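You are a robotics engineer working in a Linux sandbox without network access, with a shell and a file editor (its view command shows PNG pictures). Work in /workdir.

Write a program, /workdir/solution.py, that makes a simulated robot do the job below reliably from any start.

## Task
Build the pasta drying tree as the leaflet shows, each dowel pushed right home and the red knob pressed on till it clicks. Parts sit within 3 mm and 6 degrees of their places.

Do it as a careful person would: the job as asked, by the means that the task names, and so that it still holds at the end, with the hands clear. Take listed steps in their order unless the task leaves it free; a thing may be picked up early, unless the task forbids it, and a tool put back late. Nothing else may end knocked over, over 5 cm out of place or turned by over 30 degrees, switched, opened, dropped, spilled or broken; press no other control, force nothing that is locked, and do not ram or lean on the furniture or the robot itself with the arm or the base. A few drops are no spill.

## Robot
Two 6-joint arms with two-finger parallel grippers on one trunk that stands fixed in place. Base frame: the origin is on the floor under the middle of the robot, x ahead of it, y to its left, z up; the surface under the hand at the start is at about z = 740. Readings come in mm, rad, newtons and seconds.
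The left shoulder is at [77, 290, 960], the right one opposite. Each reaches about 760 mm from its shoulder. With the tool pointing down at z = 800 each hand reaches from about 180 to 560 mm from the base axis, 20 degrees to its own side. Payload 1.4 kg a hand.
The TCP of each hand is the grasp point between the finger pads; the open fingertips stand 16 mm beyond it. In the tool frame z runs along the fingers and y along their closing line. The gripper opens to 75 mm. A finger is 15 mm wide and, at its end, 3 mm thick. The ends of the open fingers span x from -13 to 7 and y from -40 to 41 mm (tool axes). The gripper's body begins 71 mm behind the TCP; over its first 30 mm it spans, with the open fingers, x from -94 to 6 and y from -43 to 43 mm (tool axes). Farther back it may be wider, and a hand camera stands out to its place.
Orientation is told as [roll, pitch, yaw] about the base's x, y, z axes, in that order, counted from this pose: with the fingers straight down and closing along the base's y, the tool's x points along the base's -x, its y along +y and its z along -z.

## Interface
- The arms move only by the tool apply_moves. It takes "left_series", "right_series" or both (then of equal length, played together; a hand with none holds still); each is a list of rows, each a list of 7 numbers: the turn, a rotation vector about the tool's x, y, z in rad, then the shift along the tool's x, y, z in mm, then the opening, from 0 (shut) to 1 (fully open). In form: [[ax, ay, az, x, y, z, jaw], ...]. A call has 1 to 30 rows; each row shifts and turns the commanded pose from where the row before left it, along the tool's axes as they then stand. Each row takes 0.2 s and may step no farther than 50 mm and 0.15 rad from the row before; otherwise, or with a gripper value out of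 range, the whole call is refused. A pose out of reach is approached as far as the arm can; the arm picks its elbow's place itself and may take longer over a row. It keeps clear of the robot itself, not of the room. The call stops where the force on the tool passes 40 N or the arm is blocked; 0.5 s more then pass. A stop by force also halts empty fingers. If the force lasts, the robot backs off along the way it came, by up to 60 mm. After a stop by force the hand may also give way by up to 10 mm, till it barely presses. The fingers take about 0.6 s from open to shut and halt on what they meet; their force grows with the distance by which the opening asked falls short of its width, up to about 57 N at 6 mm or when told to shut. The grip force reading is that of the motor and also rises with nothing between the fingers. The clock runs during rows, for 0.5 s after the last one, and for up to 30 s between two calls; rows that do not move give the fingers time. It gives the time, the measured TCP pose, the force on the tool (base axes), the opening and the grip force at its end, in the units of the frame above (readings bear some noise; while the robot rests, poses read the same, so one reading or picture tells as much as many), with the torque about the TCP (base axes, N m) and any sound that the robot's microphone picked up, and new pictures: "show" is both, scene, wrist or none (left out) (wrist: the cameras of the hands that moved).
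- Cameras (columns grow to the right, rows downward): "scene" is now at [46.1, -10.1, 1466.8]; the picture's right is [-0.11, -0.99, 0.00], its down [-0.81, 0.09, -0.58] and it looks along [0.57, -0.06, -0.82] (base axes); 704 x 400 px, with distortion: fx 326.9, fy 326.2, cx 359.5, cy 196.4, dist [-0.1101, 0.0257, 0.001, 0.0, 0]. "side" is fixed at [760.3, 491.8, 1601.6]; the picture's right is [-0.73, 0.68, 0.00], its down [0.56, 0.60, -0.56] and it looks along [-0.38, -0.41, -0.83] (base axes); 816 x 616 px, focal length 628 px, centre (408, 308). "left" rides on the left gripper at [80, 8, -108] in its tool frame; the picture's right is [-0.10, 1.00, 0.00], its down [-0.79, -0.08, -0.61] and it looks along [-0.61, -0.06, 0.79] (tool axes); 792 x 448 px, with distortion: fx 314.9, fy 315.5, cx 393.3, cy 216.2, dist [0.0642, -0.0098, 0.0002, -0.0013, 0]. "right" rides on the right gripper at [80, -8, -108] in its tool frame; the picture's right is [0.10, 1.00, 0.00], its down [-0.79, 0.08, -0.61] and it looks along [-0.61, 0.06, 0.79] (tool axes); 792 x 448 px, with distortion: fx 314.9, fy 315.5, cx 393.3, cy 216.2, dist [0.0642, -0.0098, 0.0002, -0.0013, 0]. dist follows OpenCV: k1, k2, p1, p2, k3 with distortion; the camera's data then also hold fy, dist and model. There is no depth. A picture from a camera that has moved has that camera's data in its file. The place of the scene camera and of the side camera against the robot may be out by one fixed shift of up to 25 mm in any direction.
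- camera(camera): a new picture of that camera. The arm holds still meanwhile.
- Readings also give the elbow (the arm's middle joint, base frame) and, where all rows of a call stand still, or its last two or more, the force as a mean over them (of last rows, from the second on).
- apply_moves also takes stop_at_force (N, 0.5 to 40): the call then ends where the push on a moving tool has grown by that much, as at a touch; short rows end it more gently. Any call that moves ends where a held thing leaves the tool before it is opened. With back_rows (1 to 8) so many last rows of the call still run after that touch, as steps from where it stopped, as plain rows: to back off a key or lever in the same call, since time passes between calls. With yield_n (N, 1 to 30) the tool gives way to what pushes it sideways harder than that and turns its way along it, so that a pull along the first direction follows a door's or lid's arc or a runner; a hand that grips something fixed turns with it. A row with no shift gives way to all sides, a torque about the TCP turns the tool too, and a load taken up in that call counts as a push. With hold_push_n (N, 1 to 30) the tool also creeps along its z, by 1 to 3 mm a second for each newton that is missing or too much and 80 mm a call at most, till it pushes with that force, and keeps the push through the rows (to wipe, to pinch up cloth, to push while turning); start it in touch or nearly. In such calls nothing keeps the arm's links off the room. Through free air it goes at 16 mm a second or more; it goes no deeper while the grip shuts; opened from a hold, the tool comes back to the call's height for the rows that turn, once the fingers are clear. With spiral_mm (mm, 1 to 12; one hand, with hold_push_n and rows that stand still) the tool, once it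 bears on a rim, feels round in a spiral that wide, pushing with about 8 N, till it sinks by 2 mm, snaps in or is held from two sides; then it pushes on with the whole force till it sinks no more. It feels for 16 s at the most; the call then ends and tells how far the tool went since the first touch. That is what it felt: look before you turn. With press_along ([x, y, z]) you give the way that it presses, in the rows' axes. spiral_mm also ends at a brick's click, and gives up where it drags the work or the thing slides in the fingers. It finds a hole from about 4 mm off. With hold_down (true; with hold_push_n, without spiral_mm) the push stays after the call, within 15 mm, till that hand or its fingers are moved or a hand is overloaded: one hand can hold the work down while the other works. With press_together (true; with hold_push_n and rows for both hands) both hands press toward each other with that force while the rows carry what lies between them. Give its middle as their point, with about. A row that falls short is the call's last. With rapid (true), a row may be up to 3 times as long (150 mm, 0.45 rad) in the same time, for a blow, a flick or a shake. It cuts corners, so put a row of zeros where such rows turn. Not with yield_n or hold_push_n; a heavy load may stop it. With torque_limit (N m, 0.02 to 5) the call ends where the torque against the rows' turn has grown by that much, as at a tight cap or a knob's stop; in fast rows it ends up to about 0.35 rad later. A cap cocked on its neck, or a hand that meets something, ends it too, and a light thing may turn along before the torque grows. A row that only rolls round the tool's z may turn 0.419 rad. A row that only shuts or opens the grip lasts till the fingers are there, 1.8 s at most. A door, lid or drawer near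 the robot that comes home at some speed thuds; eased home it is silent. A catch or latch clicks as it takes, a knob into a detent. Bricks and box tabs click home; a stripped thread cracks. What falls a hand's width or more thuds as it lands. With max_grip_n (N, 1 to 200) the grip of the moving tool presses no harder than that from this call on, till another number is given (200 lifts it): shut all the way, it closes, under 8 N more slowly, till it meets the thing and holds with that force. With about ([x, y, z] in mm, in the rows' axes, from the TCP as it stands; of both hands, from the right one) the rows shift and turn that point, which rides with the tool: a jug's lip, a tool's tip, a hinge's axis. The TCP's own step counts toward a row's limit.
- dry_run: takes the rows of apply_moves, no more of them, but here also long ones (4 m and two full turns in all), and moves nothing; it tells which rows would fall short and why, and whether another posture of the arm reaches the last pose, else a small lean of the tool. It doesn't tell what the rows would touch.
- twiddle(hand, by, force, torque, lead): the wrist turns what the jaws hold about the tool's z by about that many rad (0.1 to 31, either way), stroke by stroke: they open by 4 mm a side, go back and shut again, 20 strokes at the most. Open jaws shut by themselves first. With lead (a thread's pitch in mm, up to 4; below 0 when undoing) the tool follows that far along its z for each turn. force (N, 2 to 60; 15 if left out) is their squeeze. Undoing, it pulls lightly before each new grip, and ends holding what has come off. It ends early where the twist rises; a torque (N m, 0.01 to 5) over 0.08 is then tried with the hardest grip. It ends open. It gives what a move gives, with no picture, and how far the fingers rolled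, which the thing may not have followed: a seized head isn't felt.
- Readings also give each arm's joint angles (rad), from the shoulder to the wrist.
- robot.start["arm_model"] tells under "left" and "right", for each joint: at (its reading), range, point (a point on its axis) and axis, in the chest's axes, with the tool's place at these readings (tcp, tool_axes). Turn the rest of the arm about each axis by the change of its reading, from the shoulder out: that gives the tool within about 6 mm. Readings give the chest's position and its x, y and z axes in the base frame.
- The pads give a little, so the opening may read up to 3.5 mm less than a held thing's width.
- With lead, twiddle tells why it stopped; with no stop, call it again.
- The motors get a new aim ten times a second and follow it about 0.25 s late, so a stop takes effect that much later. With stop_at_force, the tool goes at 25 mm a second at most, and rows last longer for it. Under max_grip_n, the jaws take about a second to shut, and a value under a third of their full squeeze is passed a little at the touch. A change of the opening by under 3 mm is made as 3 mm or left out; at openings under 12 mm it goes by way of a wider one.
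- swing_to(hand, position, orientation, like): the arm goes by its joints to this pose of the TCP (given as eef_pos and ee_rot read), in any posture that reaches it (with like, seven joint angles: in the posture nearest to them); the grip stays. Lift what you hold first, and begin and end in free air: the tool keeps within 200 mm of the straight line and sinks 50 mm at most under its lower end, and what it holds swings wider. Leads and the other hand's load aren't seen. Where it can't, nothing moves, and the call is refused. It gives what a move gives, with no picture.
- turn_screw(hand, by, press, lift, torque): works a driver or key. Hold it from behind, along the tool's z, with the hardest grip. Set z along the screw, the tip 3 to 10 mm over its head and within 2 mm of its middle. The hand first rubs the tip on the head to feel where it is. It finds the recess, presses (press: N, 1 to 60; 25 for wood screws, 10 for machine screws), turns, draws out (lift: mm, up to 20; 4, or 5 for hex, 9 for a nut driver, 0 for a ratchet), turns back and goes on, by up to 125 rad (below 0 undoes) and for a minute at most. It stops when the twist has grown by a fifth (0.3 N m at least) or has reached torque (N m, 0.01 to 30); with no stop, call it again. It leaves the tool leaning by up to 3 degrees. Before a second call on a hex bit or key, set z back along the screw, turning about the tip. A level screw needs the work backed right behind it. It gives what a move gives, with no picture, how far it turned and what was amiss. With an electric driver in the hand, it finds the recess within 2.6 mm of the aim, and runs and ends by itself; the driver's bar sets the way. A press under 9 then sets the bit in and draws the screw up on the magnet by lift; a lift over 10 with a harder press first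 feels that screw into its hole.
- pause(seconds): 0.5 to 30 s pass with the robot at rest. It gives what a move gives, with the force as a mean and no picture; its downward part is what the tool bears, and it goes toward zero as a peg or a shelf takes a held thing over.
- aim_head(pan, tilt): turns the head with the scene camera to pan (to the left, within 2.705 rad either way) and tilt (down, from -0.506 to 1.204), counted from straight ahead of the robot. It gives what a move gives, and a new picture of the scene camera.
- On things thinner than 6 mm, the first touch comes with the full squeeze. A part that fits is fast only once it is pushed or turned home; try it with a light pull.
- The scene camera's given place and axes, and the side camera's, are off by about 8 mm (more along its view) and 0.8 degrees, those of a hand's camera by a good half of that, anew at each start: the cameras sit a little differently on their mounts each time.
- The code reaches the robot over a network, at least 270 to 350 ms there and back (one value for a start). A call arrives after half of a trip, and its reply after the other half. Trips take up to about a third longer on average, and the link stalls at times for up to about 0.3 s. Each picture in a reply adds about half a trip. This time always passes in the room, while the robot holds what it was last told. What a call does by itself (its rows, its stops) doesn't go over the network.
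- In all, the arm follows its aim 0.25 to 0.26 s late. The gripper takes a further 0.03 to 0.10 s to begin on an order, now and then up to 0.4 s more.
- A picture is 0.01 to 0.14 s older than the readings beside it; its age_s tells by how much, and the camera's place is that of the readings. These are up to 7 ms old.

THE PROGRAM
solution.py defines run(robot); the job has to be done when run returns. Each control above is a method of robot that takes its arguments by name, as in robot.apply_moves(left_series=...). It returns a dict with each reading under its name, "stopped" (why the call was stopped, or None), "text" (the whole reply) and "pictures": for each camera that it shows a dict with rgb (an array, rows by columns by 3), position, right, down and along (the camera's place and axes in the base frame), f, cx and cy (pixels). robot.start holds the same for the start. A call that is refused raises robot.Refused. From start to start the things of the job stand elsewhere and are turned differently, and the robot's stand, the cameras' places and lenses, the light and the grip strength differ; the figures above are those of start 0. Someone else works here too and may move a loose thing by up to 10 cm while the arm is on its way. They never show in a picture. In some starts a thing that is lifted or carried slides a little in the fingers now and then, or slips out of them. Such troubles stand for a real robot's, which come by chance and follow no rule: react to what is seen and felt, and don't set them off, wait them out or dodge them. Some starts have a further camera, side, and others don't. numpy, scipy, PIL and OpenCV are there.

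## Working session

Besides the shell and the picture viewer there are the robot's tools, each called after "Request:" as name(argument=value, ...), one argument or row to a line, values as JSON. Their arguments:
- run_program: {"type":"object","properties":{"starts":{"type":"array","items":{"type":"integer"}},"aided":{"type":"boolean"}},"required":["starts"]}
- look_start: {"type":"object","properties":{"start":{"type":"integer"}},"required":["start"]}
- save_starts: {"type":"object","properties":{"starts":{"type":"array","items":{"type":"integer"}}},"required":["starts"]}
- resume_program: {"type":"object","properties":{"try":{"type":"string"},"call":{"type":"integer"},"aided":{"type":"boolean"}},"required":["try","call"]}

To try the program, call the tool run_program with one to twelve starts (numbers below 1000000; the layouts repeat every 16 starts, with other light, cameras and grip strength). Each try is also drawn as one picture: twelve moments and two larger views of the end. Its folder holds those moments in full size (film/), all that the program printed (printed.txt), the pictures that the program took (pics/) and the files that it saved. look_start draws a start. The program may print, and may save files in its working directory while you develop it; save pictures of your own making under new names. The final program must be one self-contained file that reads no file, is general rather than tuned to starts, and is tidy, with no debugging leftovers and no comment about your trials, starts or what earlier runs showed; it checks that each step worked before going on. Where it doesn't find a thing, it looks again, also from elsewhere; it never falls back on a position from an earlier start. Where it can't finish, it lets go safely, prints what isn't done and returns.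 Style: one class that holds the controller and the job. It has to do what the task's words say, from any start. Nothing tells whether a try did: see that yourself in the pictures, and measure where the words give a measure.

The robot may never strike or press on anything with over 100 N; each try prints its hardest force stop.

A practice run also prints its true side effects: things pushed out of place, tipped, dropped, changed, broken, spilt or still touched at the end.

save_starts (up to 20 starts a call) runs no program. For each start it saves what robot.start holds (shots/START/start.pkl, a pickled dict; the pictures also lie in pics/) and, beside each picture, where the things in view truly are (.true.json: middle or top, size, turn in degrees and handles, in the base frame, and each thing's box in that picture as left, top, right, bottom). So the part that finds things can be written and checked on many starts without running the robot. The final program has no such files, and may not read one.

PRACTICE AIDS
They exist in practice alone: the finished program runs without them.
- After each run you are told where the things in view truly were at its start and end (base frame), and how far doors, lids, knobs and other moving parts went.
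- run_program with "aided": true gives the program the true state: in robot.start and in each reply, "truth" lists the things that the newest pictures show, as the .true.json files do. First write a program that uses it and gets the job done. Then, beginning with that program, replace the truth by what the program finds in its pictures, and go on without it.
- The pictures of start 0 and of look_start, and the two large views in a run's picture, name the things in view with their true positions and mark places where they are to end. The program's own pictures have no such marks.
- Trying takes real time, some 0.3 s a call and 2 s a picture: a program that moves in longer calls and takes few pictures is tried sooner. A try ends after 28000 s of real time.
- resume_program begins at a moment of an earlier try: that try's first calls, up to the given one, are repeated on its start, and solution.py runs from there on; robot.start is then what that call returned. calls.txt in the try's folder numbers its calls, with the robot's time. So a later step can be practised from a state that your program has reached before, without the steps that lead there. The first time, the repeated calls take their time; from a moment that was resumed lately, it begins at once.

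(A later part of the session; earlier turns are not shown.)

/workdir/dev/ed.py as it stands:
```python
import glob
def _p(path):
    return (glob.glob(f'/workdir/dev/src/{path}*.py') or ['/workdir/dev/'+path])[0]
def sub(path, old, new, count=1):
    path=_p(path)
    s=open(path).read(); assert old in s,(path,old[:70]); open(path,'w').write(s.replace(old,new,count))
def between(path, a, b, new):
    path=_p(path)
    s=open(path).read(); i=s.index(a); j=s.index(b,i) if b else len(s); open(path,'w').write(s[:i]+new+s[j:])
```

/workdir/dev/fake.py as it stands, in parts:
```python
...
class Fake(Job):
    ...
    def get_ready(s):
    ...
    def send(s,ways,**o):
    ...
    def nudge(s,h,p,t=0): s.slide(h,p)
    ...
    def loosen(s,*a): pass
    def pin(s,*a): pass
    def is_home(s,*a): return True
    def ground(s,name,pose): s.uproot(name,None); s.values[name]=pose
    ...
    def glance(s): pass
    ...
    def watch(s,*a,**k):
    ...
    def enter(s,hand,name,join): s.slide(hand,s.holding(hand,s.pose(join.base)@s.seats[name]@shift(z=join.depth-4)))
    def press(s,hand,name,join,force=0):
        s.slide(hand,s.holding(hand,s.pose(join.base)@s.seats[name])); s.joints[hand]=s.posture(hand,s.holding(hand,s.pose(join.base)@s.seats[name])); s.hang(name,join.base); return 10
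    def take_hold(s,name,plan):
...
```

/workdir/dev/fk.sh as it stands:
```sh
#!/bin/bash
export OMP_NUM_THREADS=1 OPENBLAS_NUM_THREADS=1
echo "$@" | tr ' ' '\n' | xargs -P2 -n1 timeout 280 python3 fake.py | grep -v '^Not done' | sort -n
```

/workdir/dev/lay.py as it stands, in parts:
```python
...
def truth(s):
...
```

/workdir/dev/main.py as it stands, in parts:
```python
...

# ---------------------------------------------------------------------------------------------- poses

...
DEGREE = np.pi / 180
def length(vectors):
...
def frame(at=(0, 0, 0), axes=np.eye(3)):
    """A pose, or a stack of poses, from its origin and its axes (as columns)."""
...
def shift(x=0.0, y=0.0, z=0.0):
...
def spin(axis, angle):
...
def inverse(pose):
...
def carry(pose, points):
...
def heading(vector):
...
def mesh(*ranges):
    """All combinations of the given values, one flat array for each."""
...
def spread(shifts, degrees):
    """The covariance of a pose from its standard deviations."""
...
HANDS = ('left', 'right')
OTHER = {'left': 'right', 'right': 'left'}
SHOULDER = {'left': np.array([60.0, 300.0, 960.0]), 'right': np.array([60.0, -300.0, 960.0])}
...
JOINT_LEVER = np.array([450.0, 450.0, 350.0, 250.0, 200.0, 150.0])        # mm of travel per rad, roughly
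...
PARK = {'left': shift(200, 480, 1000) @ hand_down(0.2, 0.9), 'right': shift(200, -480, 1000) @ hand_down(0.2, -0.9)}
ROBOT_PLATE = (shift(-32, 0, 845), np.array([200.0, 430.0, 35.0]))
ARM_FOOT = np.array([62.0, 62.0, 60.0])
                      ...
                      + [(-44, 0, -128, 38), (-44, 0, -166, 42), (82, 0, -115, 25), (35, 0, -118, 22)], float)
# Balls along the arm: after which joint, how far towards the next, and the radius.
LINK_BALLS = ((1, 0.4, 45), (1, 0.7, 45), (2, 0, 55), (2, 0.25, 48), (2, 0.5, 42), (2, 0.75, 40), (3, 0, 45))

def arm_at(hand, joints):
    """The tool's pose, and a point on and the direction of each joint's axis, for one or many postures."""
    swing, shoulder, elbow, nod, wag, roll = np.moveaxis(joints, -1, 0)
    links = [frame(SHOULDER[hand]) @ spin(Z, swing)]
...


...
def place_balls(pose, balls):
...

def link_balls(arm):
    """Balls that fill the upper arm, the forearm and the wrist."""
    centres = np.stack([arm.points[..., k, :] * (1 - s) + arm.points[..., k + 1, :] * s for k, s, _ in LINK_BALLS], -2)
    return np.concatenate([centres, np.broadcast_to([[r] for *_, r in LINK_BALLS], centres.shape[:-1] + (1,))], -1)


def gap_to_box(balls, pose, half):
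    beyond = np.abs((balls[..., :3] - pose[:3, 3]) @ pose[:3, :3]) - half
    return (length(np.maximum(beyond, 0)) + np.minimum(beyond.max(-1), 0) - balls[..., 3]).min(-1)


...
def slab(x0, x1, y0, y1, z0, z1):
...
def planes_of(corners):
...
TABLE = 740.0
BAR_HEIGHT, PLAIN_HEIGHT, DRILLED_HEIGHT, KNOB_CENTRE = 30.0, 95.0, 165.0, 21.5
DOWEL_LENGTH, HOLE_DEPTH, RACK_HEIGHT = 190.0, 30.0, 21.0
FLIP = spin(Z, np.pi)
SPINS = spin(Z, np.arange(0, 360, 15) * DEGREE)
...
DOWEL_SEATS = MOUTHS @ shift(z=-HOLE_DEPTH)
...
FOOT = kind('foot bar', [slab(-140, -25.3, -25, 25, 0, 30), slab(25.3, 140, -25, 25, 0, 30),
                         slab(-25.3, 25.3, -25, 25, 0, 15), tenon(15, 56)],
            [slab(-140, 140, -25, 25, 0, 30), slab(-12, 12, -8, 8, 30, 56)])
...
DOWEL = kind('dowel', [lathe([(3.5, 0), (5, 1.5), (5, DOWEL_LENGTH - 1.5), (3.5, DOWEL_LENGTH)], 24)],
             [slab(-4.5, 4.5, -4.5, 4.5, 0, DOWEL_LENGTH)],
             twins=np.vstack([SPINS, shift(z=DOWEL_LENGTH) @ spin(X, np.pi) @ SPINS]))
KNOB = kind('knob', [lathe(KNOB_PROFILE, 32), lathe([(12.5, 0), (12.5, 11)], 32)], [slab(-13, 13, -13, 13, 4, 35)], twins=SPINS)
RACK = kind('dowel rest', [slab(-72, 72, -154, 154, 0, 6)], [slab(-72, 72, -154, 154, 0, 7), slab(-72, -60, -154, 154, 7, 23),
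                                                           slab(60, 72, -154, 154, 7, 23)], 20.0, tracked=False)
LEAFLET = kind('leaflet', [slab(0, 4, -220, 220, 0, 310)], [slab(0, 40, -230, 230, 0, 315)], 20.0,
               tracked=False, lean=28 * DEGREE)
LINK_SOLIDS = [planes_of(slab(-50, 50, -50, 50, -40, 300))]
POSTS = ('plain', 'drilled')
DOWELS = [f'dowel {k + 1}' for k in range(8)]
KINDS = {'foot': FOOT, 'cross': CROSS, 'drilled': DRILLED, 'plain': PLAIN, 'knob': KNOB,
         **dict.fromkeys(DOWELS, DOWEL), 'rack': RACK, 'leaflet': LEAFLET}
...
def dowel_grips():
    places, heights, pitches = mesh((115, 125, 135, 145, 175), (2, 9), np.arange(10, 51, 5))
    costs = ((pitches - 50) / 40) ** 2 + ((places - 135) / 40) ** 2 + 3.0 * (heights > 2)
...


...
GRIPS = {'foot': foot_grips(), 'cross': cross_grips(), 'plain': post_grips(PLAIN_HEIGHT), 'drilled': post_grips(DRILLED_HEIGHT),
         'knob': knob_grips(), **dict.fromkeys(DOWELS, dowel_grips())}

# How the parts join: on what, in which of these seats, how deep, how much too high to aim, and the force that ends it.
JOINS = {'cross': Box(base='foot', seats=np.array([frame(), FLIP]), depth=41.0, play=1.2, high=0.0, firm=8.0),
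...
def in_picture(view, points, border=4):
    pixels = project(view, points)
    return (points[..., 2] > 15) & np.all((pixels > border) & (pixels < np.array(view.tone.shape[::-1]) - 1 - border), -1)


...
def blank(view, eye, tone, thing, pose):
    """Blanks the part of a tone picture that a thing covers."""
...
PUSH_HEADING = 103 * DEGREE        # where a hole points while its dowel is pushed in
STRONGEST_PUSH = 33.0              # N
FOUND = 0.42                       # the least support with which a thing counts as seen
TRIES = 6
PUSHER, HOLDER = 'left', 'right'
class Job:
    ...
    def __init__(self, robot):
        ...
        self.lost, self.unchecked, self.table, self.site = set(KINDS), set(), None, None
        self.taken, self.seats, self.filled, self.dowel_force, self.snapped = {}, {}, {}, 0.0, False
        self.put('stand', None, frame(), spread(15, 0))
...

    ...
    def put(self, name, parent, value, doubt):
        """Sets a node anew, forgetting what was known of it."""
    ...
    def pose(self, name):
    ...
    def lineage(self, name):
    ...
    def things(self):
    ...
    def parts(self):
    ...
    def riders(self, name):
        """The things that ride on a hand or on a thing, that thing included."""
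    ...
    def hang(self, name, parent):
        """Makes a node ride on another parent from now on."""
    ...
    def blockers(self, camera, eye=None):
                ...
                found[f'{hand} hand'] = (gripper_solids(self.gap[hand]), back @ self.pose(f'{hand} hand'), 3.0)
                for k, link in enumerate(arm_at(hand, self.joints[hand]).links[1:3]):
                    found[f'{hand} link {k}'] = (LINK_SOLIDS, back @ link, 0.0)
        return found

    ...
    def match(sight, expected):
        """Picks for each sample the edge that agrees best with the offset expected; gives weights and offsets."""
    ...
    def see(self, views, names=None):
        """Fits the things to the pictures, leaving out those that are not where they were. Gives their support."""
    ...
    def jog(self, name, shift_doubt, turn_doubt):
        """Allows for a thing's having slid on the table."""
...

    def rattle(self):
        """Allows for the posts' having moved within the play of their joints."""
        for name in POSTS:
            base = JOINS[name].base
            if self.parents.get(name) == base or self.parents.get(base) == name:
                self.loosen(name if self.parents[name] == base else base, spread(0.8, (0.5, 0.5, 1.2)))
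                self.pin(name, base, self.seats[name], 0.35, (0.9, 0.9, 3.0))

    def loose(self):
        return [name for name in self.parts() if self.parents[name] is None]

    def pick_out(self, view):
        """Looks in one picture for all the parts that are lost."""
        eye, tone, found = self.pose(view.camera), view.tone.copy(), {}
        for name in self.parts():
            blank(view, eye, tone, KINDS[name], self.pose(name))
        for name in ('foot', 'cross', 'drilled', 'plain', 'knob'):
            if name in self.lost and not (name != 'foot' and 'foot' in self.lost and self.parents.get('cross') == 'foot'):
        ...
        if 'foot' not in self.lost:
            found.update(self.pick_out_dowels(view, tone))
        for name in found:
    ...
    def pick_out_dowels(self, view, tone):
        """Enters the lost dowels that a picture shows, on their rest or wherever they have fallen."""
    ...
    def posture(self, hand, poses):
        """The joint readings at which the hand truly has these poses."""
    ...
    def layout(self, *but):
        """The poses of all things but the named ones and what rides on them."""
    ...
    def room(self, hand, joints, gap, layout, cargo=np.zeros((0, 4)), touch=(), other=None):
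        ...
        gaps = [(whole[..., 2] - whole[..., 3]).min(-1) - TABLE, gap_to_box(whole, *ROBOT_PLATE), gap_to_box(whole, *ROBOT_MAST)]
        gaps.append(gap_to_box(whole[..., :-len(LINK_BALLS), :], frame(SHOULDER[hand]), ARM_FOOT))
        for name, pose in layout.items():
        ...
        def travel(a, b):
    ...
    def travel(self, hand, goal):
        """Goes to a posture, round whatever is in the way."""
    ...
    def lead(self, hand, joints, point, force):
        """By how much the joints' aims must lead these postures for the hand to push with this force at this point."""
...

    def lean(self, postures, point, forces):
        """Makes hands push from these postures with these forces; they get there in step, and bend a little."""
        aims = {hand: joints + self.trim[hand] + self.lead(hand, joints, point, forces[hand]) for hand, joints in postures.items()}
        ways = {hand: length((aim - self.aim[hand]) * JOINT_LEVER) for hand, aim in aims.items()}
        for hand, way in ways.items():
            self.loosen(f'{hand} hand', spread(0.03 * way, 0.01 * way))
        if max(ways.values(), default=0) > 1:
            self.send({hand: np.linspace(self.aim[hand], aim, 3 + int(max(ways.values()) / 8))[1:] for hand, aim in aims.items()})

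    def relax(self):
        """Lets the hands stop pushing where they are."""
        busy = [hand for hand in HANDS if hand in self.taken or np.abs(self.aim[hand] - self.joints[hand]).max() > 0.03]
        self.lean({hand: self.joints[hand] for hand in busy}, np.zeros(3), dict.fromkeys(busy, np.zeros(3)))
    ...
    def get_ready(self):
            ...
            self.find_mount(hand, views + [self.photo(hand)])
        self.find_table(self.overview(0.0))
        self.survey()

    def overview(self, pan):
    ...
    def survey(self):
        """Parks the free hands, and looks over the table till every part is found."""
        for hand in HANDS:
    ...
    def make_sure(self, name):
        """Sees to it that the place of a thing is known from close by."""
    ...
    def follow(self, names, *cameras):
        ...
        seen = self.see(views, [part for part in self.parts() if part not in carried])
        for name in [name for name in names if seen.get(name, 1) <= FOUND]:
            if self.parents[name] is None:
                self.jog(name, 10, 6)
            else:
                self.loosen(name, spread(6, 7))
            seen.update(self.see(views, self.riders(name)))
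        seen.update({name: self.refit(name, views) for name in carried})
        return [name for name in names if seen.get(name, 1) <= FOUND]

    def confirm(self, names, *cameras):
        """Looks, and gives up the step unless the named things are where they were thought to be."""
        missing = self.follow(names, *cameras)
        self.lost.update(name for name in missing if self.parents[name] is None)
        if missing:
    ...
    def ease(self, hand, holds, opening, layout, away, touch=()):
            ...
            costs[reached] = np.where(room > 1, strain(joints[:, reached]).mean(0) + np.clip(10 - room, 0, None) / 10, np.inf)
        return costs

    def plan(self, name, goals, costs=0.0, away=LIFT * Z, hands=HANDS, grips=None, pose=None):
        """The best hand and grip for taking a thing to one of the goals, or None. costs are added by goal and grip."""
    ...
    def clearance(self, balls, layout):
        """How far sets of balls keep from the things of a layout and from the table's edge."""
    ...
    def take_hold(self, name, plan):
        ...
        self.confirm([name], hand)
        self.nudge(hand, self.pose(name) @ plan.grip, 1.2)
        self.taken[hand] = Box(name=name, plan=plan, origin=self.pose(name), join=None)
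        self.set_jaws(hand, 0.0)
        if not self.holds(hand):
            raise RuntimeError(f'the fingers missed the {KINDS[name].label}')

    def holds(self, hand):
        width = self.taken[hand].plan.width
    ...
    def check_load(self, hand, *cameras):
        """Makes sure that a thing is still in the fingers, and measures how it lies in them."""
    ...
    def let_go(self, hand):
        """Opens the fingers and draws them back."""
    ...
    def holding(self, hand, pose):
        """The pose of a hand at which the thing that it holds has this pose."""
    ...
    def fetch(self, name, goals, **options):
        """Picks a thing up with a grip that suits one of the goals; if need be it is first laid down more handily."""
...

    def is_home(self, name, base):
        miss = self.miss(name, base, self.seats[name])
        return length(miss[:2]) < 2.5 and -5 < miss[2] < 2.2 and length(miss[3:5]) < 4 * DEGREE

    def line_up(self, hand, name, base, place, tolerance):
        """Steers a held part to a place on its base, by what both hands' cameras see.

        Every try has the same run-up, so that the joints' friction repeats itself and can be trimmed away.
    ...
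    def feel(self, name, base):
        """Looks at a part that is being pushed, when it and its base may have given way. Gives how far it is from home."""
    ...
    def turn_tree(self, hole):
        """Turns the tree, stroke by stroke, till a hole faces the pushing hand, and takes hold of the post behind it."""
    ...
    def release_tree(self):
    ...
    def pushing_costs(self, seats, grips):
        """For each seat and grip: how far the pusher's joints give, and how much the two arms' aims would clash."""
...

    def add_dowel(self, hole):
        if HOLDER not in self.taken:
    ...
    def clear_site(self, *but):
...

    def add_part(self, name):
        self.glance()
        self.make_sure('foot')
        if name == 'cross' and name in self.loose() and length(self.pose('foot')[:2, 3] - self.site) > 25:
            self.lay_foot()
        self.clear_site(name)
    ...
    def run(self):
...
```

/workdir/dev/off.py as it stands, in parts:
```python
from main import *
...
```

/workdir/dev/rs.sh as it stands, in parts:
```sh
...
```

```bash
cd /workdir/dev; cp -r src src_v2; cat > /tmp/e1.py <<'EOF'
import sys; sys.path.insert(0,'/workdir/dev')
from ed import *
# collision model
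sub('20','ROBOT_PLATE = (shift(-32, 0, 845)','ROBOT_PLATE = (shift(-38, 0, 845)')
between('20','# Balls along the arm','\n\ndef arm_at','''# Balls that fill the upper arm, the forearm and the wrist with its motor, each in the frame of its link.
LINK_BALLS = (np.array([(0, 0, 106, 45), (0, 0, 185, 45)], float),
              np.array([(0, 0, 0, 55), (0, 0, 63, 48), (0, 0, 126, 42), (0, 0, 189, 40)], float),
              np.array([(0, 0, 0, 45), (-62, 0, 48, 36), (-62, 0, 74, 38)], float))
''')
between('20','def link_balls','\n\ndef gap_to_box','''def link_balls(arm):
    return np.concatenate([place_balls(link, balls) for link, balls in zip(arm.links[1:], LINK_BALLS)], -2)
''')
sub('60','whole[..., :-len(LINK_BALLS), :]','whole[..., :-sum(map(len, LINK_BALLS)), :]')
sub('30',"LINK_SOLIDS = [planes_of(slab(-50, 50, -50, 50, -40, 300))]","LINK_SOLIDS = [[planes_of(box)] for box in 2 * [slab(-50, 50, -50, 50, -40, 300)] + [slab(-92, 40, -38, 38, -40, 108)]]")
sub('50','''                for k, link in enumerate(arm_at(hand, self.joints[hand]).links[1:3]):
                    found[f'{hand} link {k}'] = (LINK_SOLIDS, back @ link, 0.0)''','''                for k, link in enumerate(arm_at(hand, self.joints[hand]).links[1:4]):
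                    found[f'{hand} link {k}'] = (LINK_SOLIDS[k], back @ link, 0.0)''')
sub('30','''slab(-72, -60, -154, 154, 7, 23),
                                                           slab(60, 72, -154, 154, 7, 23)]''','''slab(-75, -57, -154, 154, 7, 25),
                                                           slab(57, 75, -154, 154, 7, 25)]''')
sub('30','mesh((115, 125, 135, 145, 175)','mesh((115, 125, 135, 175)')
sub('40','(points[..., 2] > 15)','(points[..., 2] > 45)')
# joins
between('30','# How the parts join',None,'''# How the parts join: on what, in which of these seats, how deep, how close and how much too high to aim,
# the least force of the last push, and how much they wobble afterwards.
HALF_TURNS = np.array([frame(), FLIP])
JOINS = {'cross': Box(base='foot', seats=HALF_TURNS, depth=41.0, play=1.2, high=0.0, firm=8.0, wobble=0.3),
         'plain': Box(base='foot', seats=shift(z=BAR_HEIGHT) @ HALF_TURNS, depth=26.0, play=1.1, high=0.0, firm=8.0, wobble=1.0),
         'drilled': Box(base='plain', seats=shift(z=PLAIN_HEIGHT) @ HALF_TURNS, depth=22.0, play=1.1, high=0.0, firm=8.0, wobble=1.0),
         'knob': Box(base='drilled', seats=shift(z=DRILLED_HEIGHT) @ SPINS, depth=12.0, play=0.8, high=0.0, firm=8.0, wobble=0.3)}
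DOWEL_JOINS = [Box(base='drilled', seats=seat @ SPINS, depth=HOLE_DEPTH, play=0.9, high=1.2, firm=19.0, wobble=0.4)
               for seat in DOWEL_SEATS]


''')
sub('50','self.taken, self.seats, self.filled, self.dowel_force, self.snapped = {}, {}, {}, 0.0, False',
 'self.taken, self.seats, self.placed, self.filled, self.bad_holds, self.snapped = {}, {}, {}, {}, [], False')
sub('50',"STRONGEST_PUSH = 33.0              # N\n","STRONGEST_PUSH = 33.0              # N\nLONGEST_LEAD = 0.43                # rad; a joint that lags farther behind its aim counts as blocked\n")
between('55','    def rattle','    def loose(','''    def rattle(self):
        """Allows for the joined parts' having moved within the play of their joints."""
        for name, join in self.placed.items():
            self.loosen(name if self.parents[name] == join.base else join.base, join.wobble ** 2 * spread(0.8, (0.5, 0.5, 1.2)))
            self.pin(name, join.base, self.seats[name], 0.35, (0.9, 0.9, 3.0))

''')
sub('55','''    def pick_out(self, view):
        """Looks in one picture for all the parts that are lost."""
        eye, tone, found = self.pose(view.camera), view.tone.copy(), {}
        for name in self.parts():
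            blank(view, eye, tone, KINDS[name], self.pose(name))
''','''    def on_seat(self, name):
        """Whether a part was last known on its seat, but not yet found to be home."""
        return name in self.seats and name not in self.placed and self.parents[name] in KINDS

    def unexplained(self, view):
        """A picture's tone, blanked where it shows parts that are accounted for."""
        tone = view.tone.copy()
        for name in KINDS:
            if name in self.parts() or self.on_seat(name):
                blank(view, self.pose(view.camera), tone, KINDS[name], self.pose(name))
        return tone

    def pick_out(self, view):
        """Looks in one picture for all the parts that are lost."""
        eye, tone, found = self.pose(view.camera), self.unexplained(view), {}
''')
sub('55','found.update(self.pick_out_dowels(view, tone))','found.update(self.pick_out_dowels(view, self.unexplained(view)))')
between('60','    def lean(','    def relax','''    def lean(self, postures, point, forces):
        """Makes hands push from these postures with these forces; they get there in step, and bend a little."""
        leads = {hand: self.lead(hand, joints, point, forces[hand]) for hand, joints in postures.items()}
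        share = LONGEST_LEAD / max([LONGEST_LEAD] + [np.abs(lead).max() for lead in leads.values()])
        aims = {hand: joints + self.trim[hand] + share * leads[hand] for hand, joints in postures.items()}
        ways = {hand: length((aim - self.aim[hand]) * JOINT_LEVER) for hand, aim in aims.items()}
        for hand, way in ways.items():
            self.loosen(f'{hand} hand', spread(0.03 * way, 0.01 * way))
        if max(ways.values(), default=0) > 1:
            self.send({hand: np.linspace(self.aim[hand], aim, 3 + int(max(ways.values()) / 8))[1:] for hand, aim in aims.items()})

''')
sub('70','''        """Parks the free hands, and looks over the table till every part is found."""''','''        """Parks the free hands, and looks over the table till every part is found. What is nowhere else is on its seat."""''')
sub('70','''        if pan:
            self.overview(0.0)
''','''        self.lost -= set(filter(self.on_seat, self.lost))
        if pan:
            self.overview(0.0)
''')
between('70','''        for name in [name for name in names if seen.get(name, 1) <= FOUND]:''','''        seen.update({name: self.refit''','''        for name in [name for name in names if seen.get(name, 1) <= FOUND]:
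            root = [node for node in self.lineage(name) if node in KINDS][-1]
            if self.parents[root] is None:
                self.jog(root, 10, 6)
            else:
                self.loosen(root, spread(6, 7))
            if self.on_seat(name):
                self.loosen(name, spread((0.3, 0.3, 8), 1))
            seen.update(self.see(views, self.riders(root)))
''')
sub('70','self.lost.update(name for name in missing if self.parents[name] is None)','self.lost.update(name for name in missing if self.parents[name] is None or self.on_seat(name))')
sub('75','''        return costs

    def plan(''','''        for bad in self.bad_holds:
            costs += 2 * (np.abs((holds - bad) * (60, 60, 60, 1)).max((-1, -2)) < 8)
        return costs

    def plan(''')
sub('75','''        self.nudge(hand, self.pose(name) @ plan.grip, 1.2)
        self.taken''','''        self.bad_holds.append(self.pose(name) @ plan.grip)
        self.nudge(hand, self.pose(name) @ plan.grip, 1.2)
        if length(self.miss(f'{hand} hand', name, plan.grip)[:3]) > 6:
            raise RuntimeError(f'the hand does not get to the {KINDS[name].label}')
        self.taken''')
sub('75','''            raise RuntimeError(f'the fingers missed the {KINDS[name].label}')
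''','''            raise RuntimeError(f'the fingers missed the {KINDS[name].label}')
        self.bad_holds.pop()
''')
between('80','    def is_home','    def line_up','''    def is_home(self, name, base):
        """The knob is home once it has clicked, and any other part once it is seen to be."""
        miss = self.miss(name, base, self.seats[name])
        deep = self.snapped and miss[2] < 5 if name == 'knob' else miss[2] < 2.2
        return deep and length(miss[:2]) < 2.5 and length(miss[3:5]) < 4 * DEGREE

''')
between('80','    def press(','    # -------------','''    def press(self, hand, name, join):
        """Pushes a part home with a growing force, keeping it in line. A hand that holds the base pushes back."""
        rest, seat = self.pose(join.base), self.seats[name]
        home, grips = rest @ seat, {each: self.holding(each, frame()) for each in self.taken}
        left, force, bias = self.miss(name, join.base, seat)[2], 0.4 * join.firm, np.zeros(6)

        def push(force, height):
            postures = {each: self.posture(each, rest @ grip) for each, grip in grips.items()}
            postures[hand] = self.posture(hand, home @ shift(z=height) @ grips[hand]) + bias
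            self.lean(postures, home[:3, 3], {each: (-force if each == hand else force) * home[:3, 2] for each in grips})

        while force <= STRONGEST_PUSH and not (self.snapped if name == 'knob' else left <= 1.0):
            push(force, max(left - 14, -3))
            before, left = left, self.feel(name, join.base)
            in_line = self.posture(hand, self.pose(join.base) @ seat @ shift(z=left) @ grips[hand])
            bias += 0.6 * np.clip(in_line - self.joints[hand], -0.05, 0.05)
            force += 0.0 if before - left > 5 else 3.0
        self.put(name, join.base, seat @ shift(z=max(left - 1, 0)), spread((0.4, 0.4, 3), (1.5, 1.5, 2)))
        push(min(STRONGEST_PUSH, max(join.firm, force + 3)), -2)
        self.relax()

    def regrip(self, name, join, costs, hands):
        """Takes hold again of a part that is on its seat but not home."""
        twins = inverse(self.seats[name]) @ join.seats
        alike = np.abs(twins[:, None] - KINDS[name].twins).max((2, 3)).min(1, keepdims=True) < 1e-6
        plan = self.plan(name, self.pose(name) @ twins, np.where(alike, costs, np.inf), np.zeros(3), hands)
        if plan is None:
            raise RuntimeError(f'there is no grip on the {KINDS[name].label}')
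        plan.twin, self.seats[name] = twins[plan.goal], join.seats[plan.goal]
        self.take_hold(name, plan)
        self.hang(name, f'{plan.hand} hand')
        return plan.hand

    def bring(self, name, join, costs, hands):
        """Fetches a part and holds it before its joint."""
        seats, away = self.pose(join.base) @ join.seats, shift(z=join.depth + 35)
        plan = self.fetch(name, seats, costs=costs, away=away[2, 3] * seats[0, :3, 2], hands=hands)
        self.seats[name], self.snapped = join.seats[plan.goal], False
        self.travel(plan.hand, self.posture(plan.hand, self.holding(plan.hand, self.pose(join.base) @ self.seats[name] @ away)))
        return plan.hand

    def mount(self, name, join, costs=0.0, hands=HANDS):
        """Puts a part on its base, pushes it home, and looks whether it is."""
        base = join.base
        hand = (self.regrip if self.on_seat(name) else self.bring)(name, join, costs, hands)
        self.taken[hand].join = join
        if OTHER[hand] not in self.taken:
            self.watch(OTHER[hand], carry(self.pose(base) @ self.seats[name], join.depth * Z), 190, 0.7, [name, base], join.depth + 45)
        self.check_load(hand, *HANDS)
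        if self.miss(name, base, self.seats[name])[2] > join.depth:
            self.enter(hand, name, join)
        self.press(hand, name, join)
        self.let_go(hand)
        self.feel(name, base)
        if not self.is_home(name, base):
            raise RuntimeError(f'the {KINDS[name].label} is not home')
        self.placed[name] = join

''')
between('80','    def add_dowel',None,'''    def choose_dowel(self, seats, costs):
        """Of the loose dowels that the pushing hand can take, the one nearest to the tree, which will soon overhang it."""
        spare = sorted((name for name in self.loose() if name in DOWELS),
                       key=lambda name: length(carry(self.pose(name), DOWEL.middle)[:2] - self.site))
        if not spare:
            raise RuntimeError('no dowel is to be seen')
        return next((name for name in spare if self.plan(name, seats, costs, np.zeros(3), [PUSHER])), spare[0])

    def add_dowel(self, hole):
        if HOLDER not in self.taken:
            self.make_sure('foot')
            self.clear_site()
        self.turn_tree(hole)
        join = DOWEL_JOINS[hole]
        seats = self.pose('drilled') @ join.seats
        costs = self.pushing_costs(seats, GRIPS[DOWELS[0]])
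        self.mount(next(filter(self.on_seat, DOWELS), None) or self.choose_dowel(seats, costs), join, costs, [PUSHER])

''')
sub('50','self.taken, self.seats, self.placed, self.filled, self.bad_holds, self.snapped = {}, {}, {}, {}, [], False',
 'self.taken, self.seats, self.placed, self.bad_holds, self.snapped = {}, {}, {}, [], False')
sub('85','''    def add_part(self, name):
        self.glance()
''','''    def add_part(self, name):
        if HOLDER in self.taken:
            self.release_tree()
        self.glance()
''')
sub('fake.py','def press(s,hand,name,join,force=0):','def feel(s,*a): return 0\n    def press(s,hand,name,join):')
EOF
python3 /tmp/e1.py && ./rs.sh && time ./fk.sh 0 1 2 3 4 5 6 7 8 9 10 11 12 13 14 15
```

```text
0 [400. -60.] 8s foot:lp6c1.0 cross:lp20c2.1 plain:rp8c0.4 drilled:rp32c1.2 Tp60 Tp68 Tp68 d2:lp40@138c4.6 Tp68 d1:lp40@128c4.8 Tp68 d3:lp40@138c4.7 Tp68 d4:lp40@138c4.7 Tp68 d5:lp45@139c4.6 Tp68 d6:lp45@139c4.7 Tp68 d7:lp50@129c4.6 Tp68 d8:lp50@129c4.6 knob:rp30c0.3
1 [400. -60.] 10s foot:lp6c0.2 cross:rp0c1.7 plain:rp8c0.5 drilled:rp24c0.3 Tp60 Tp68 d4:lp40@128c4.9 Tp68 d3:lp35@138c4.9 Tp68 d5:lp40@138c4.8 Tp68 d2:lp35@128c5.0 Tp68 d6:lp40@138c4.7 Tp68 d1:lp40@118c5.4 Tp68 d7:lp45@129c4.8 Tp68 d8:lp45@119c5.5 knob:rp35c0.2
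2 [400. -60.] 10s knob:rp15c1.0 foot:lp14c0.4 cross:rp0c2.0 plain:rp16c0.3 drilled:rp24c0.2 Tp68 Tp68 d6:lp35@128c5.3 Tp68 d7:lp30@138c5.1 Tp68 d5:lp30@128c5.3 Tp68 d8:lp35@138c5.0 Tp68 d4:lp35@128c5.7 Tp68 d3:lp35@118c6.2 Tp68 d2:lp30@138c7.2 Tp68 d1:lp35@138c9.2 knob:rp35c0.2
3 [430. -60.] 13s knob:rp20c0.2 foot:rp22c1.0 cross:rp10c2.1 plain:rp8c0.4 drilled:rp32c0.3 Tp68 Tp68 d6:lp45@129c4.8 Tp68 d5:lp30@138c7.9 Tp68 d7:lp25@117c11.8 Tp68 d4:lp40@138c7.5 Tp68 d3:lp40@138c4.6 Tp68 d8:lp15@136c12.8 Tp68 d2:lp50@129c4.5 Tp68 d1:lp50@129c4.5 knob:rp35c0.2
4 [400. -60.] 18s plain:rp16c0.3 knob:rp15c0.4 foot:rp46c1.8 cross:rp0c1.6 plain:rp8c0.6 drilled:rp24c0.6 Tp60 Tp60 Tp68 d7:lp40@138c4.8 Tp68 d6:lp40@138c4.7 Tp68 d8:lp45@129c4.6 Tp68 d5:lp40@128c4.8 Tp68 d4:lp40@128c4.9 Tp68 d3:lp40@118c5.1 Tp68 d2:lp40@118c5.5 Tp68 d1:lp35@138c8.4 knob:rp35c0.2
5 [400. -60.] 26s drilled:rp24c0.1 plain:rp16c0.3 foot:rp2c0.3 cross:rp10c2.0 plain:rp16c0.3 drilled:rp24c0.4 Tp68 d5:lp30@128c5.7 Tp68 d4:lp25@127c5.7 Tp68 d6:lp30@128c5.4 Tp68 d3:lp30@118c6.2 Tp68 d7:lp35@128c5.5 Tp68 d2:lp25@137c8.0 Tp68 d8:lp40@118c5.7 Tp68 d1:lp20@137c7.8 knob:rp30c1.6
6 [ 450. -100.] 16s knob:rp30c0.2 foot:rp2c0.7 cross:rp0c1.8 plain:rp32c0.8 drilled:rp32c0.5 Tp68 Tp68 d1:lp50@129c4.1 Tp68 d2:lp50@129c4.1 Tp68 d3:lp50@129c4.2 Tp60 d4:lp50@139c4.4 Tp60 d5:lp50@139c4.7 Tp60 d6:lp50@129c5.0 Tp60 d7:lp50@129c5.6 Tp60 d8:lp50@129c8.6 knob:rp35c0.2
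7 [400. -60.] 18s plain:rp16c0.3 foot:lp6c0.3 cross:rp10c1.9 plain:rp8c0.4 drilled:rp24c0.8 Tp60 Tp68 d6:lp40@138c4.7 Tp68 d5:lp40@128c4.8 Tp68 d7:lp40@138c4.7 Tp68 d4:lp35@138c4.9 Tp68 d8:lp40@138c4.7 Tp68 d3:lp40@128c5.1 Tp68 d2:lp40@118c5.6 Tp68 d1:lp40@118c6.4 knob:rp35c0.2
8 [400. -60.] 15s cross:rp10c1.5 foot:rp6c0.2 cross:rp0c1.8 plain:rp8c0.3 drilled:rp24c0.3 Tp68 d4:lp45@129c4.7 Tp68 d5:lp45@139c4.6 Tp68 d6:lp50@129c4.4 Tp68 d3:lp40@138c4.6 Tp68 d7:lp50@129c4.5 Tp68 d2:lp40@138c4.7 Tp68 d8:lp45@139c4.5 Tp68 d1:lp45@119c4.9 knob:lp45c1.1
9 [440. -60.] 27s drilled:rp40c0.4 plain:rp16c0.3 knob:rp25c0.1 foot:lp14c0.4 TOW cross cross:rp40c4.6 plain:rp8c0.4 drilled:rp32c0.7 Tp68 Tp68 d3:lp50@129c4.4 Tp68 d4:lp50@129c4.4 Tp68 d2:lp50@129c4.4 Tp68 d5:lp50@129c4.4 Tp68 d1:lp50@129c4.5 Tp68 d6:lp45@139c4.4 Tp68 d7:lp50@129c7.3 Tp68 d8:lp50@129c7.9 knob:rp35c0.2
10 [400. -50.] 13s cross:rp0c2.0 foot:lp30c1.1 cross:rp0c1.6 plain:rp32c0.4 drilled:lp40c1.3 Tp60 Tp60 Tp60 Tp68 d6:lp50@129c4.3 Tp68 d5:lp50@129c4.3 Tp68 d4:lp50@129c4.3 Tp68 d7:lp50@129c4.3 Tp68 d3:lp50@129c4.4 Tp68 d8:lp45@129c4.6 Tp68 d2:lp50@129c4.4 Tp68 d1:lp50@129c4.4 knob:rp35c0.3
11 [390. -60.] 20s plain:rp16c0.3 knob:rp25c0.2 foot:rp22c1.2 cross:rp0c1.9 plain:rp16c0.3 drilled:rp48c2.0 Tp60 Tp68 Tp68 d7:lp50@129c4.2 Tp68 d6:lp45@139c4.2 Tp68 d5:lp50@129c4.2 Tp68 d8:lp50@129c4.2 Tp68 d4:lp50@129c4.2 Tp68 d3:lp50@129c4.3 Tp68 d2:lp50@129c4.2 Tp68 d1:lp50@129c4.2 knob:rp35c0.2
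12 [400. -60.] 17s drilled:rp16c0.0 knob:rp20c0.2 foot:lp14c0.5 cross:rp0c3.3 plain:lp16c0.3 drilled:rp24c0.9 Tp60 Tp60 Tp68 Tp68 d7:lp50@129c4.4 Tp68 d6:lp50@129c4.3 Tp68 d8:lp50@129c4.3 Tp68 d5:lp50@129c4.3 Tp68 d4:lp50@129c4.3 Tp68 d3:lp50@129c4.4 Tp68 d2:lp50@129c4.3 Tp68 d1:lp45@139c5.0 knob:rp35c0.2
13 [400. -60.] 16s drilled:rp16c0.0 knob:rp10c0.2 foot:lp14c0.5 cross:lp20c1.8 plain:rp8c0.5 drilled:rp24c0.3 Tp68 Tp68 d4:lp40@138c4.5 Tp68 d3:lp45@129c4.5 Tp68 d5:lp50@129c4.4 Tp68 d2:lp40@138c4.6 Tp68 d6:lp50@129c4.5 Tp68 d1:lp40@138c4.7 Tp68 d7:lp50@129c4.6 Tp68 d8:lp50@129c4.5 knob:rp35c0.2
14 [450. -60.] 9s foot:rp6c0.2 cross:lp50c3.1 plain:rp8c0.4 drilled:rp32c1.2 Tp68 Tp68 Tp68 Tp68 d6:lp50@129c4.3 Tp68 d5:lp50@129c4.1 Tp68 d7:lp50@129c4.2 Tp68 d4:lp50@129c4.1 Tp68 d8:lp50@129c7.0 Tp68 d3:lp50@129c4.1 Tp68 d2:lp50@129c4.1 Tp68 d1:lp50@129c4.1 knob:rp35c0.2
15 [400. -60.] 23s plain:rp16c0.3 knob:rp5c0.3 foot:rp30c1.4 cross:lp20c1.9 plain:rp8c0.4 drilled:rp24c1.0 Tp68 Tp68 Tp68 Tp68 d7:lp50@129c4.1 Tp68 d8:lp50@129c4.1 Tp68 d6:lp50@129c4.1 Tp68 d5:lp50@129c4.0 Tp68 d4:lp50@129c4.1 Tp68 d3:lp50@129c4.1 Tp68 d2:lp45@129c4.3 Tp68 d1:lp30@138c5.9 knob:rp35c0.2
real	2m23.184s
user	4m9.390s
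sys	0m14.337s
```

```bash
cd /workdir/dev; cat > fake2.py <<'EOF'
from fake import *
mode=sys.argv[1]
class F(Fake):
    def choose_dowel(s,seats,costs):
        spare=[n for n in s.loose() if n in DOWELS]
        if mode=='sh':
            spare.sort(key=lambda n: length(carry(s.pose(n),DOWEL.middle)-SHOULDER[PUSHER]))
            return next((n for n in spare if s.plan(n,seats,costs,np.zeros(3),[PUSHER])),spare[0])
        P={n:s.plan(n,seats,costs,np.zeros(3),[PUSHER]) for n in spare}
        P={n:p.cost for n,p in P.items() if p}
        if not P: return spare[0]
        return (max if mode=='hard' else min)(P,key=P.get)
for n in map(int,sys.argv[2:]):
    j=F(n%16,n//16); j.run()
    print(mode,n,' '.join(x.replace(':l',' ') for x in j.log if re.match(r'd\d|FAIL',x)),flush=True)
EOF
export OMP_NUM_THREADS=1 OPENBLAS_NUM_THREADS=1
(python3 fake2.py sh 2 3 4 5 6 7 9 14 15 > /tmp/a.txt &  python3 fake2.py hard 2 3 4 5 6 7 9 14 15 > /tmp/b.txt; wait); cat /tmp/a.txt /tmp/b.txt; python3 - <<'EOF'
from lay import truth
for n in range(16):
    T=truth(n); r=[t for t in T if t['name']=='dowel rest'][0]; print(n,r['centre'],r['yaw'])
EOF
```

```text
sh 2 d1 p25@137c8.4 d2 p25@127c5.7 d3 p30@128c5.6 d4 p35@128c5.6 d5 p35@128c5.5 d6 p40@128c5.4 d7 p40@128c5.5 d8 p45@119c5.4
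sh 3 d1 p45@129c4.5 d2 p50@129c4.4 d3 p40@138c4.5 d4 p50@129c7.3 d5 p40@128c8.1 d6 p15@126c10.9 d7 p15@136c12.1 d8 p15@136c11.7
sh 4 d1 p35@128c7.9 d2 p35@128c4.9 d3 p35@138c4.9 d4 p35@138c4.8 d5 p40@128c4.8 d6 p40@138c4.8 d7 p45@129c4.8 d8 p45@129c4.8
sh 5 d1 p20@127c6.3 d2 p25@127c6.0 d3 p30@118c5.9 d4 p30@128c6.0 d5 p35@118c5.8 d6 p35@128c5.9 d7 p40@118c5.9 d8 p40@118c6.0
sh 6 d1 p50@129c4.1 d2 p50@129c4.1 d3 p50@129c4.2 d4 p50@139c4.4 d5 p50@139c4.7 d6 p50@129c5.0 d7 p50@129c5.6 d8 p50@129c8.6
sh 7 d1 p30@138c5.5 d2 p30@138c5.0 d3 p35@138c4.9 d4 p35@138c4.9 d5 p40@128c4.8 d6 p40@128c4.8 d7 p45@129c4.8 d8 p45@129c4.8
sh 9 d1 p50@129c4.4 d2 p50@129c4.4 d3 p50@129c4.4 d4 p50@129c4.4 d5 p50@129c4.4 d6 p45@139c4.4 d7 p50@129c7.3 d8 p50@129c7.9
sh 14 d1 p50@129c4.2 d2 p50@129c4.1 d3 p50@129c4.1 d4 p50@129c4.1 d5 p50@129c4.2 d6 p50@129c4.2 d7 p50@129c4.2 d8 p50@129c7.3
sh 15 d1 p30@128c4.8 d2 p40@138c4.1 d3 p50@129c3.9 d4 p50@129c4.0 d5 p50@129c4.1 d6 p50@129c4.2 d7 p50@129c4.2 d8 p50@129c4.2
hard 2 d1 p25@137c8.4 d2 p25@127c5.7 d3 p30@128c5.6 d4 p35@128c5.6 d5 p35@128c5.5 d6 p40@128c5.4 d7 p40@128c5.5 d8 p45@119c5.4
hard 3 d7 p40@138c7.5 d8 p20@137c13.1 d6 p20@117c12.4 d5 p20@137c9.4 d4 p40@138c7.7 d3 p45@129c4.5 d1 p50@129c4.5 d2 p50@129c4.5
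hard 4 d1 p35@128c7.9 d2 p35@128c4.9 d3 p35@138c4.9 d4 p35@138c4.8 d5 p40@128c4.8 d6 p40@138c4.8 d7 p45@129c4.8 d8 p45@129c4.8
hard 5 d1 p20@127c6.3 d2 p25@127c6.0 d3 p30@118c5.9 d4 p30@128c6.0 d5 p35@118c5.8 d6 p35@128c5.9 d7 p40@118c5.9 d8 p40@118c6.0
hard 6 d8 p50@129c7.3 d7 p50@129c4.3 d6 p50@129c4.2 d5 p50@139c4.5 d4 p50@139c4.7 d3 p50@129c4.9 d2 p50@129c5.4 d1 p50@129c5.3
hard 7 d1 p30@138c5.5 d2 p30@138c5.0 d3 p35@138c4.9 d4 p35@138c4.9 d5 p40@128c4.8 d6 p40@128c4.8 d7 p45@129c4.8 d8 p45@129c4.8
hard 9 d8 p35@138c8.3 d7 p40@138c7.4 d1 p50@129c4.5 d2 p50@129c4.4 d3 p50@129c4.4 d4 p50@129c4.4 d6 p50@129c4.5 d5 p50@129c4.4
hard 14 d8 p45@139c7.3 d7 p50@129c4.2 d6 p50@129c4.2 d5 p50@129c4.2 d4 p50@129c4.1 d3 p50@129c4.1 d2 p50@129c4.1 d1 p50@129c4.1
hard 15 d1 p30@128c4.8 d2 p40@138c4.1 d8 p50@129c4.1 d7 p50@129c4.1 d6 p50@129c4.2 d5 p50@129c4.2 d4 p50@129c4.1 d3 p50@129c4.1
0 [413.0, 287.0, 751.0] -74.0
1 [431.0, 370.0, 751.0] -91.0
2 [350.0, 236.0, 751.0] -94.0
3 [522.0, 196.0, 751.0] -118.0
4 [355.0, 360.0, 751.0] -96.0
5 [392.0, 283.0, 751.0] -90.0
6 [521.0, 180.0, 751.0] -75.0
7 [372.0, 362.0, 751.0] -94.0
8 [394.0, 419.0, 751.0] -90.0
9 [516.0, 406.0, 751.0] -93.0
10 [461.0, 359.0, 751.0] -103.0
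11 [466.0, 374.0, 751.0] -110.0
12 [414.0, 393.0, 751.0] -104.0
13 [378.0, 451.0, 751.0] -85.0
14 [501.0, 439.0, 751.0] -101.0
15 [387.0, 475.0, 751.0] -101.0
```

```bash
cd /workdir/dev; cat > fake3.py <<'EOF'
from fake import *
n=int(sys.argv[1])
class F(Fake):
    def choose_site(s):
        s.site=np.array(site,float)
    def choose_dowel(s,seats,costs):
        spare=[n for n in s.loose() if n in DOWELS]
        spare.sort(key=lambda n: length(carry(s.pose(n),DOWEL.middle)-SHOULDER[PUSHER]))
        if mode=='site': spare.sort(key=lambda n: length(carry(s.pose(n),DOWEL.middle)[:2]-s.site))
        return next((n for n in spare if s.plan(n,seats,costs,np.zeros(3),[PUSHER])),spare[0])
mode=sys.argv[2]
for site in [(430,-60),(400,-100),(430,-110),(400,-140),(370,-100),(450,-130)]:
    j=F(n%16,n//16); j.run()
    print(mode,site,' '.join(x.replace(':l',' ') for x in j.log if re.match(r'd\d|FAIL|knob',x)),flush=True)
print([carry(Fake(n).pose(d),DOWEL.middle).round() for d in DOWELS])
EOF
export OMP_NUM_THREADS=1 OPENBLAS_NUM_THREADS=1
(python3 fake3.py 3 sh > /tmp/a.txt &  python3 fake3.py 3 site > /tmp/b.txt; wait); cat /tmp/a.txt /tmp/b.txt
```

```text
sh (430, -60) knob:rp20c0.2 d1 p45@129c4.5 d2 p50@129c4.4 d3 p40@138c4.5 d4 p50@129c7.3 d5 p40@128c8.1 d6 p15@126c10.9 d7 p15@136c12.1 d8 p15@136c11.7 knob:rp35c0.2
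site (430, -60) knob:rp20c0.2 d6 p45@129c4.8 d5 p30@138c7.9 d7 p25@117c11.8 d4 p40@138c7.5 d3 p40@138c4.6 d8 p15@136c12.8 d2 p50@129c4.5 d1 p50@129c4.5 knob:rp35c0.2Traceback (most recent call last):
  File "/workdir/dev/fake3.py", line 13, in <module>
    j=F(n%16,n//16); j.run()
                     ~~~~~^^
  File "/workdir/dev/main.py", line 1802, in run
    if not self.attempt(label, step):
           ~~~~~~~~~~~~^^^^^^^^^^^^^
  File "/workdir/dev/fake.py", line 56, in attempt
    try: step(); return True
         ~~~~^^
  File "/workdir/dev/main.py", line 1728, in lay_foot
    plan = self.fetch('foot', goals, costs=costs[:, None])
  File "/workdir/dev/main.py", line 1512, in fetch
    self.put_aside(name)
    ~~~~~~~~~~~~~~^^^^^^
  File "/workdir/dev/main.py", line 1464, in put_aside
    return self.tow(name)
           ~~~~~~~~^^^^^^
  File "/workdir/dev/fake.py", line 54, in tow
    s.values[name]=shift(-25,0,0)@P@spin(Z,0.6*np.sign(max(HANDS,key=lambda h:s.pose(h+' hand')[0,3])=='left' or -1))
                                               ~~~~~~~^^^^^^^^^^^^^^^^^^^^^^^^^^^^^^^^^^^^^^^^^^^^^^^^^^^^^^^^^^^^^^
numpy._core._exceptions._UFuncNoLoopError: ufunc 'sign' did not contain a loop with signature matching types <class 'numpy.dtypes.BoolDType'> -> None
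Traceback (most recent call last):
  File "/workdir/dev/fake3.py", line 13, in <module>
    j=F(n%16,n//16); j.run()
                     ~~~~~^^
  File "/workdir/dev/main.py", line 1802, in run
    if not self.attempt(label, step):
           ~~~~~~~~~~~~^^^^^^^^^^^^^
  File "/workdir/dev/fake.py", line 56, in attempt
    try: step(); return True
         ~~~~^^
  File "/workdir/dev/main.py", line 1728, in lay_foot
    plan = self.fetch('foot', goals, costs=costs[:, None])
  File "/workdir/dev/main.py", line 1512, in fetch
    self.put_aside(name)
    ~~~~~~~~~~~~~~^^^^^^
  File "/workdir/dev/main.py", line 1464, in put_aside
    return self.tow(name)
           ~~~~~~~~^^^^^^
  File "/workdir/dev/fake.py", line 54, in tow
    s.values[name]=shift(-25,0,0)@P@spin(Z,0.6*np.sign(max(HANDS,key=lambda h:s.pose(h+' hand')[0,3])=='left' or -1))
                                               ~~~~~~~^^^^^^^^^^^^^^^^^^^^^^^^^^^^^^^^^^^^^^^^^^^^^^^^^^^^^^^^^^^^^^
numpy._core._exceptions._UFuncNoLoopError: ufunc 'sign' did not contain a loop with signature matching types <class 'numpy.dtypes.BoolDType'> -> None
```

```bash
cd /workdir/dev; sed -i "s/np.sign(max(HANDS,key=lambda h:s.pose(h+' hand')\[0,3\])=='left' or -1)/(1 if max(HANDS,key=lambda h:s.pose(h+' hand')[0,3])=='left' else -1)/" fake.py; cat > /tmp/t.py <<'EOF'
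import sys; sys.path.insert(0,'/workdir/dev')
from fake import *
j=Fake(3)
for n in j.things(): print(n, carry(j.pose(n),KINDS[n].middle).round(), np.degrees(heading(j.pose(n)[:3,0])).round())
j.get_ready(); j.site=np.array([400.,-100]); j.clear_site(); print(j.log)
turns = np.arange(0, 360, 10) * DEGREE
goals = shift(*j.site, TABLE) @ spin(Z, turns)
print(j.clearance(place_balls(goals, FOOT.balls), j.layout('foot')).round())
print(j.plan('foot',goals))
print(j.plan('foot',j.pose('foot')[None]))
EOF
python3 /tmp/t.py
```

```text
foot [ 566. -100.  755.] 171.0
cross [ 499. -200.  755.] -93.0
drilled [ 440. -300.  822.] -176.0
plain [ 534. -441.  791.] 28.0
knob [343. -54. 760.] -114.0
dowel 1 [398. 262. 761.] 33.0
dowel 2 [434. 243. 761.] 33.0
dowel 3 [469. 224. 761.] 33.0
dowel 4 [504. 206. 761.] 33.0
dowel 5 [540. 187. 761.] 33.0
dowel 6 [575. 168. 761.] 33.0
dowel 7 [610. 149. 761.] 33.0
dowel 8 [645. 130. 761.] 33.0
rack [522. 196. 744.] -118.0
leaflet [829. 166. 870.] 0.0
['knob:rp20c0.2']
[ -3.  -3.   1.   9.   2.  -7. -16. -30. -30. -30. -30. -30. -30. -30. -29. -11.   1.  -3.  -3.  -3.   1.   9.   2.  -7. -16. -30. -30. -30. -30. -30. -30. -30. -29. -11.   1.  -3.]
namespace(hand='right', grip=array([[ 0.93, -0.  , -0.37,  1.87],
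       [-0.  , -1.  ,  0.  , -0.  ],
       [-0.37,  0.  , -0.93, 50.64],
       [ 0.  ,  0.  ,  0.  ,  1.  ]]), width=np.float64(16.0), opening=np.int64(48), cost=np.float64(0.33356606155469654), twin=array([[1., 0., 0., 0.],
       [0., 1., 0., 0.],
       [0., 0., 1., 0.],
       [0., 0., 0., 1.]]), goal=np.int64(21))
namespace(hand='right', grip=array([[ 0.93, -0.  , -0.37,  1.87],
       [-0.  , -1.  ,  0.  , -0.  ],
       [-0.37,  0.  , -0.93, 50.64],
       [ 0.  ,  0.  ,  0.  ,  1.  ]]), width=np.float64(16.0), opening=np.int64(48), cost=np.float64(0.42807334961156324), twin=array([[1., 0., 0., 0.],
       [0., 1., 0., 0.],
       [0., 0., 1., 0.],
       [0., 0., 0., 1.]]), goal=np.int64(0))
```

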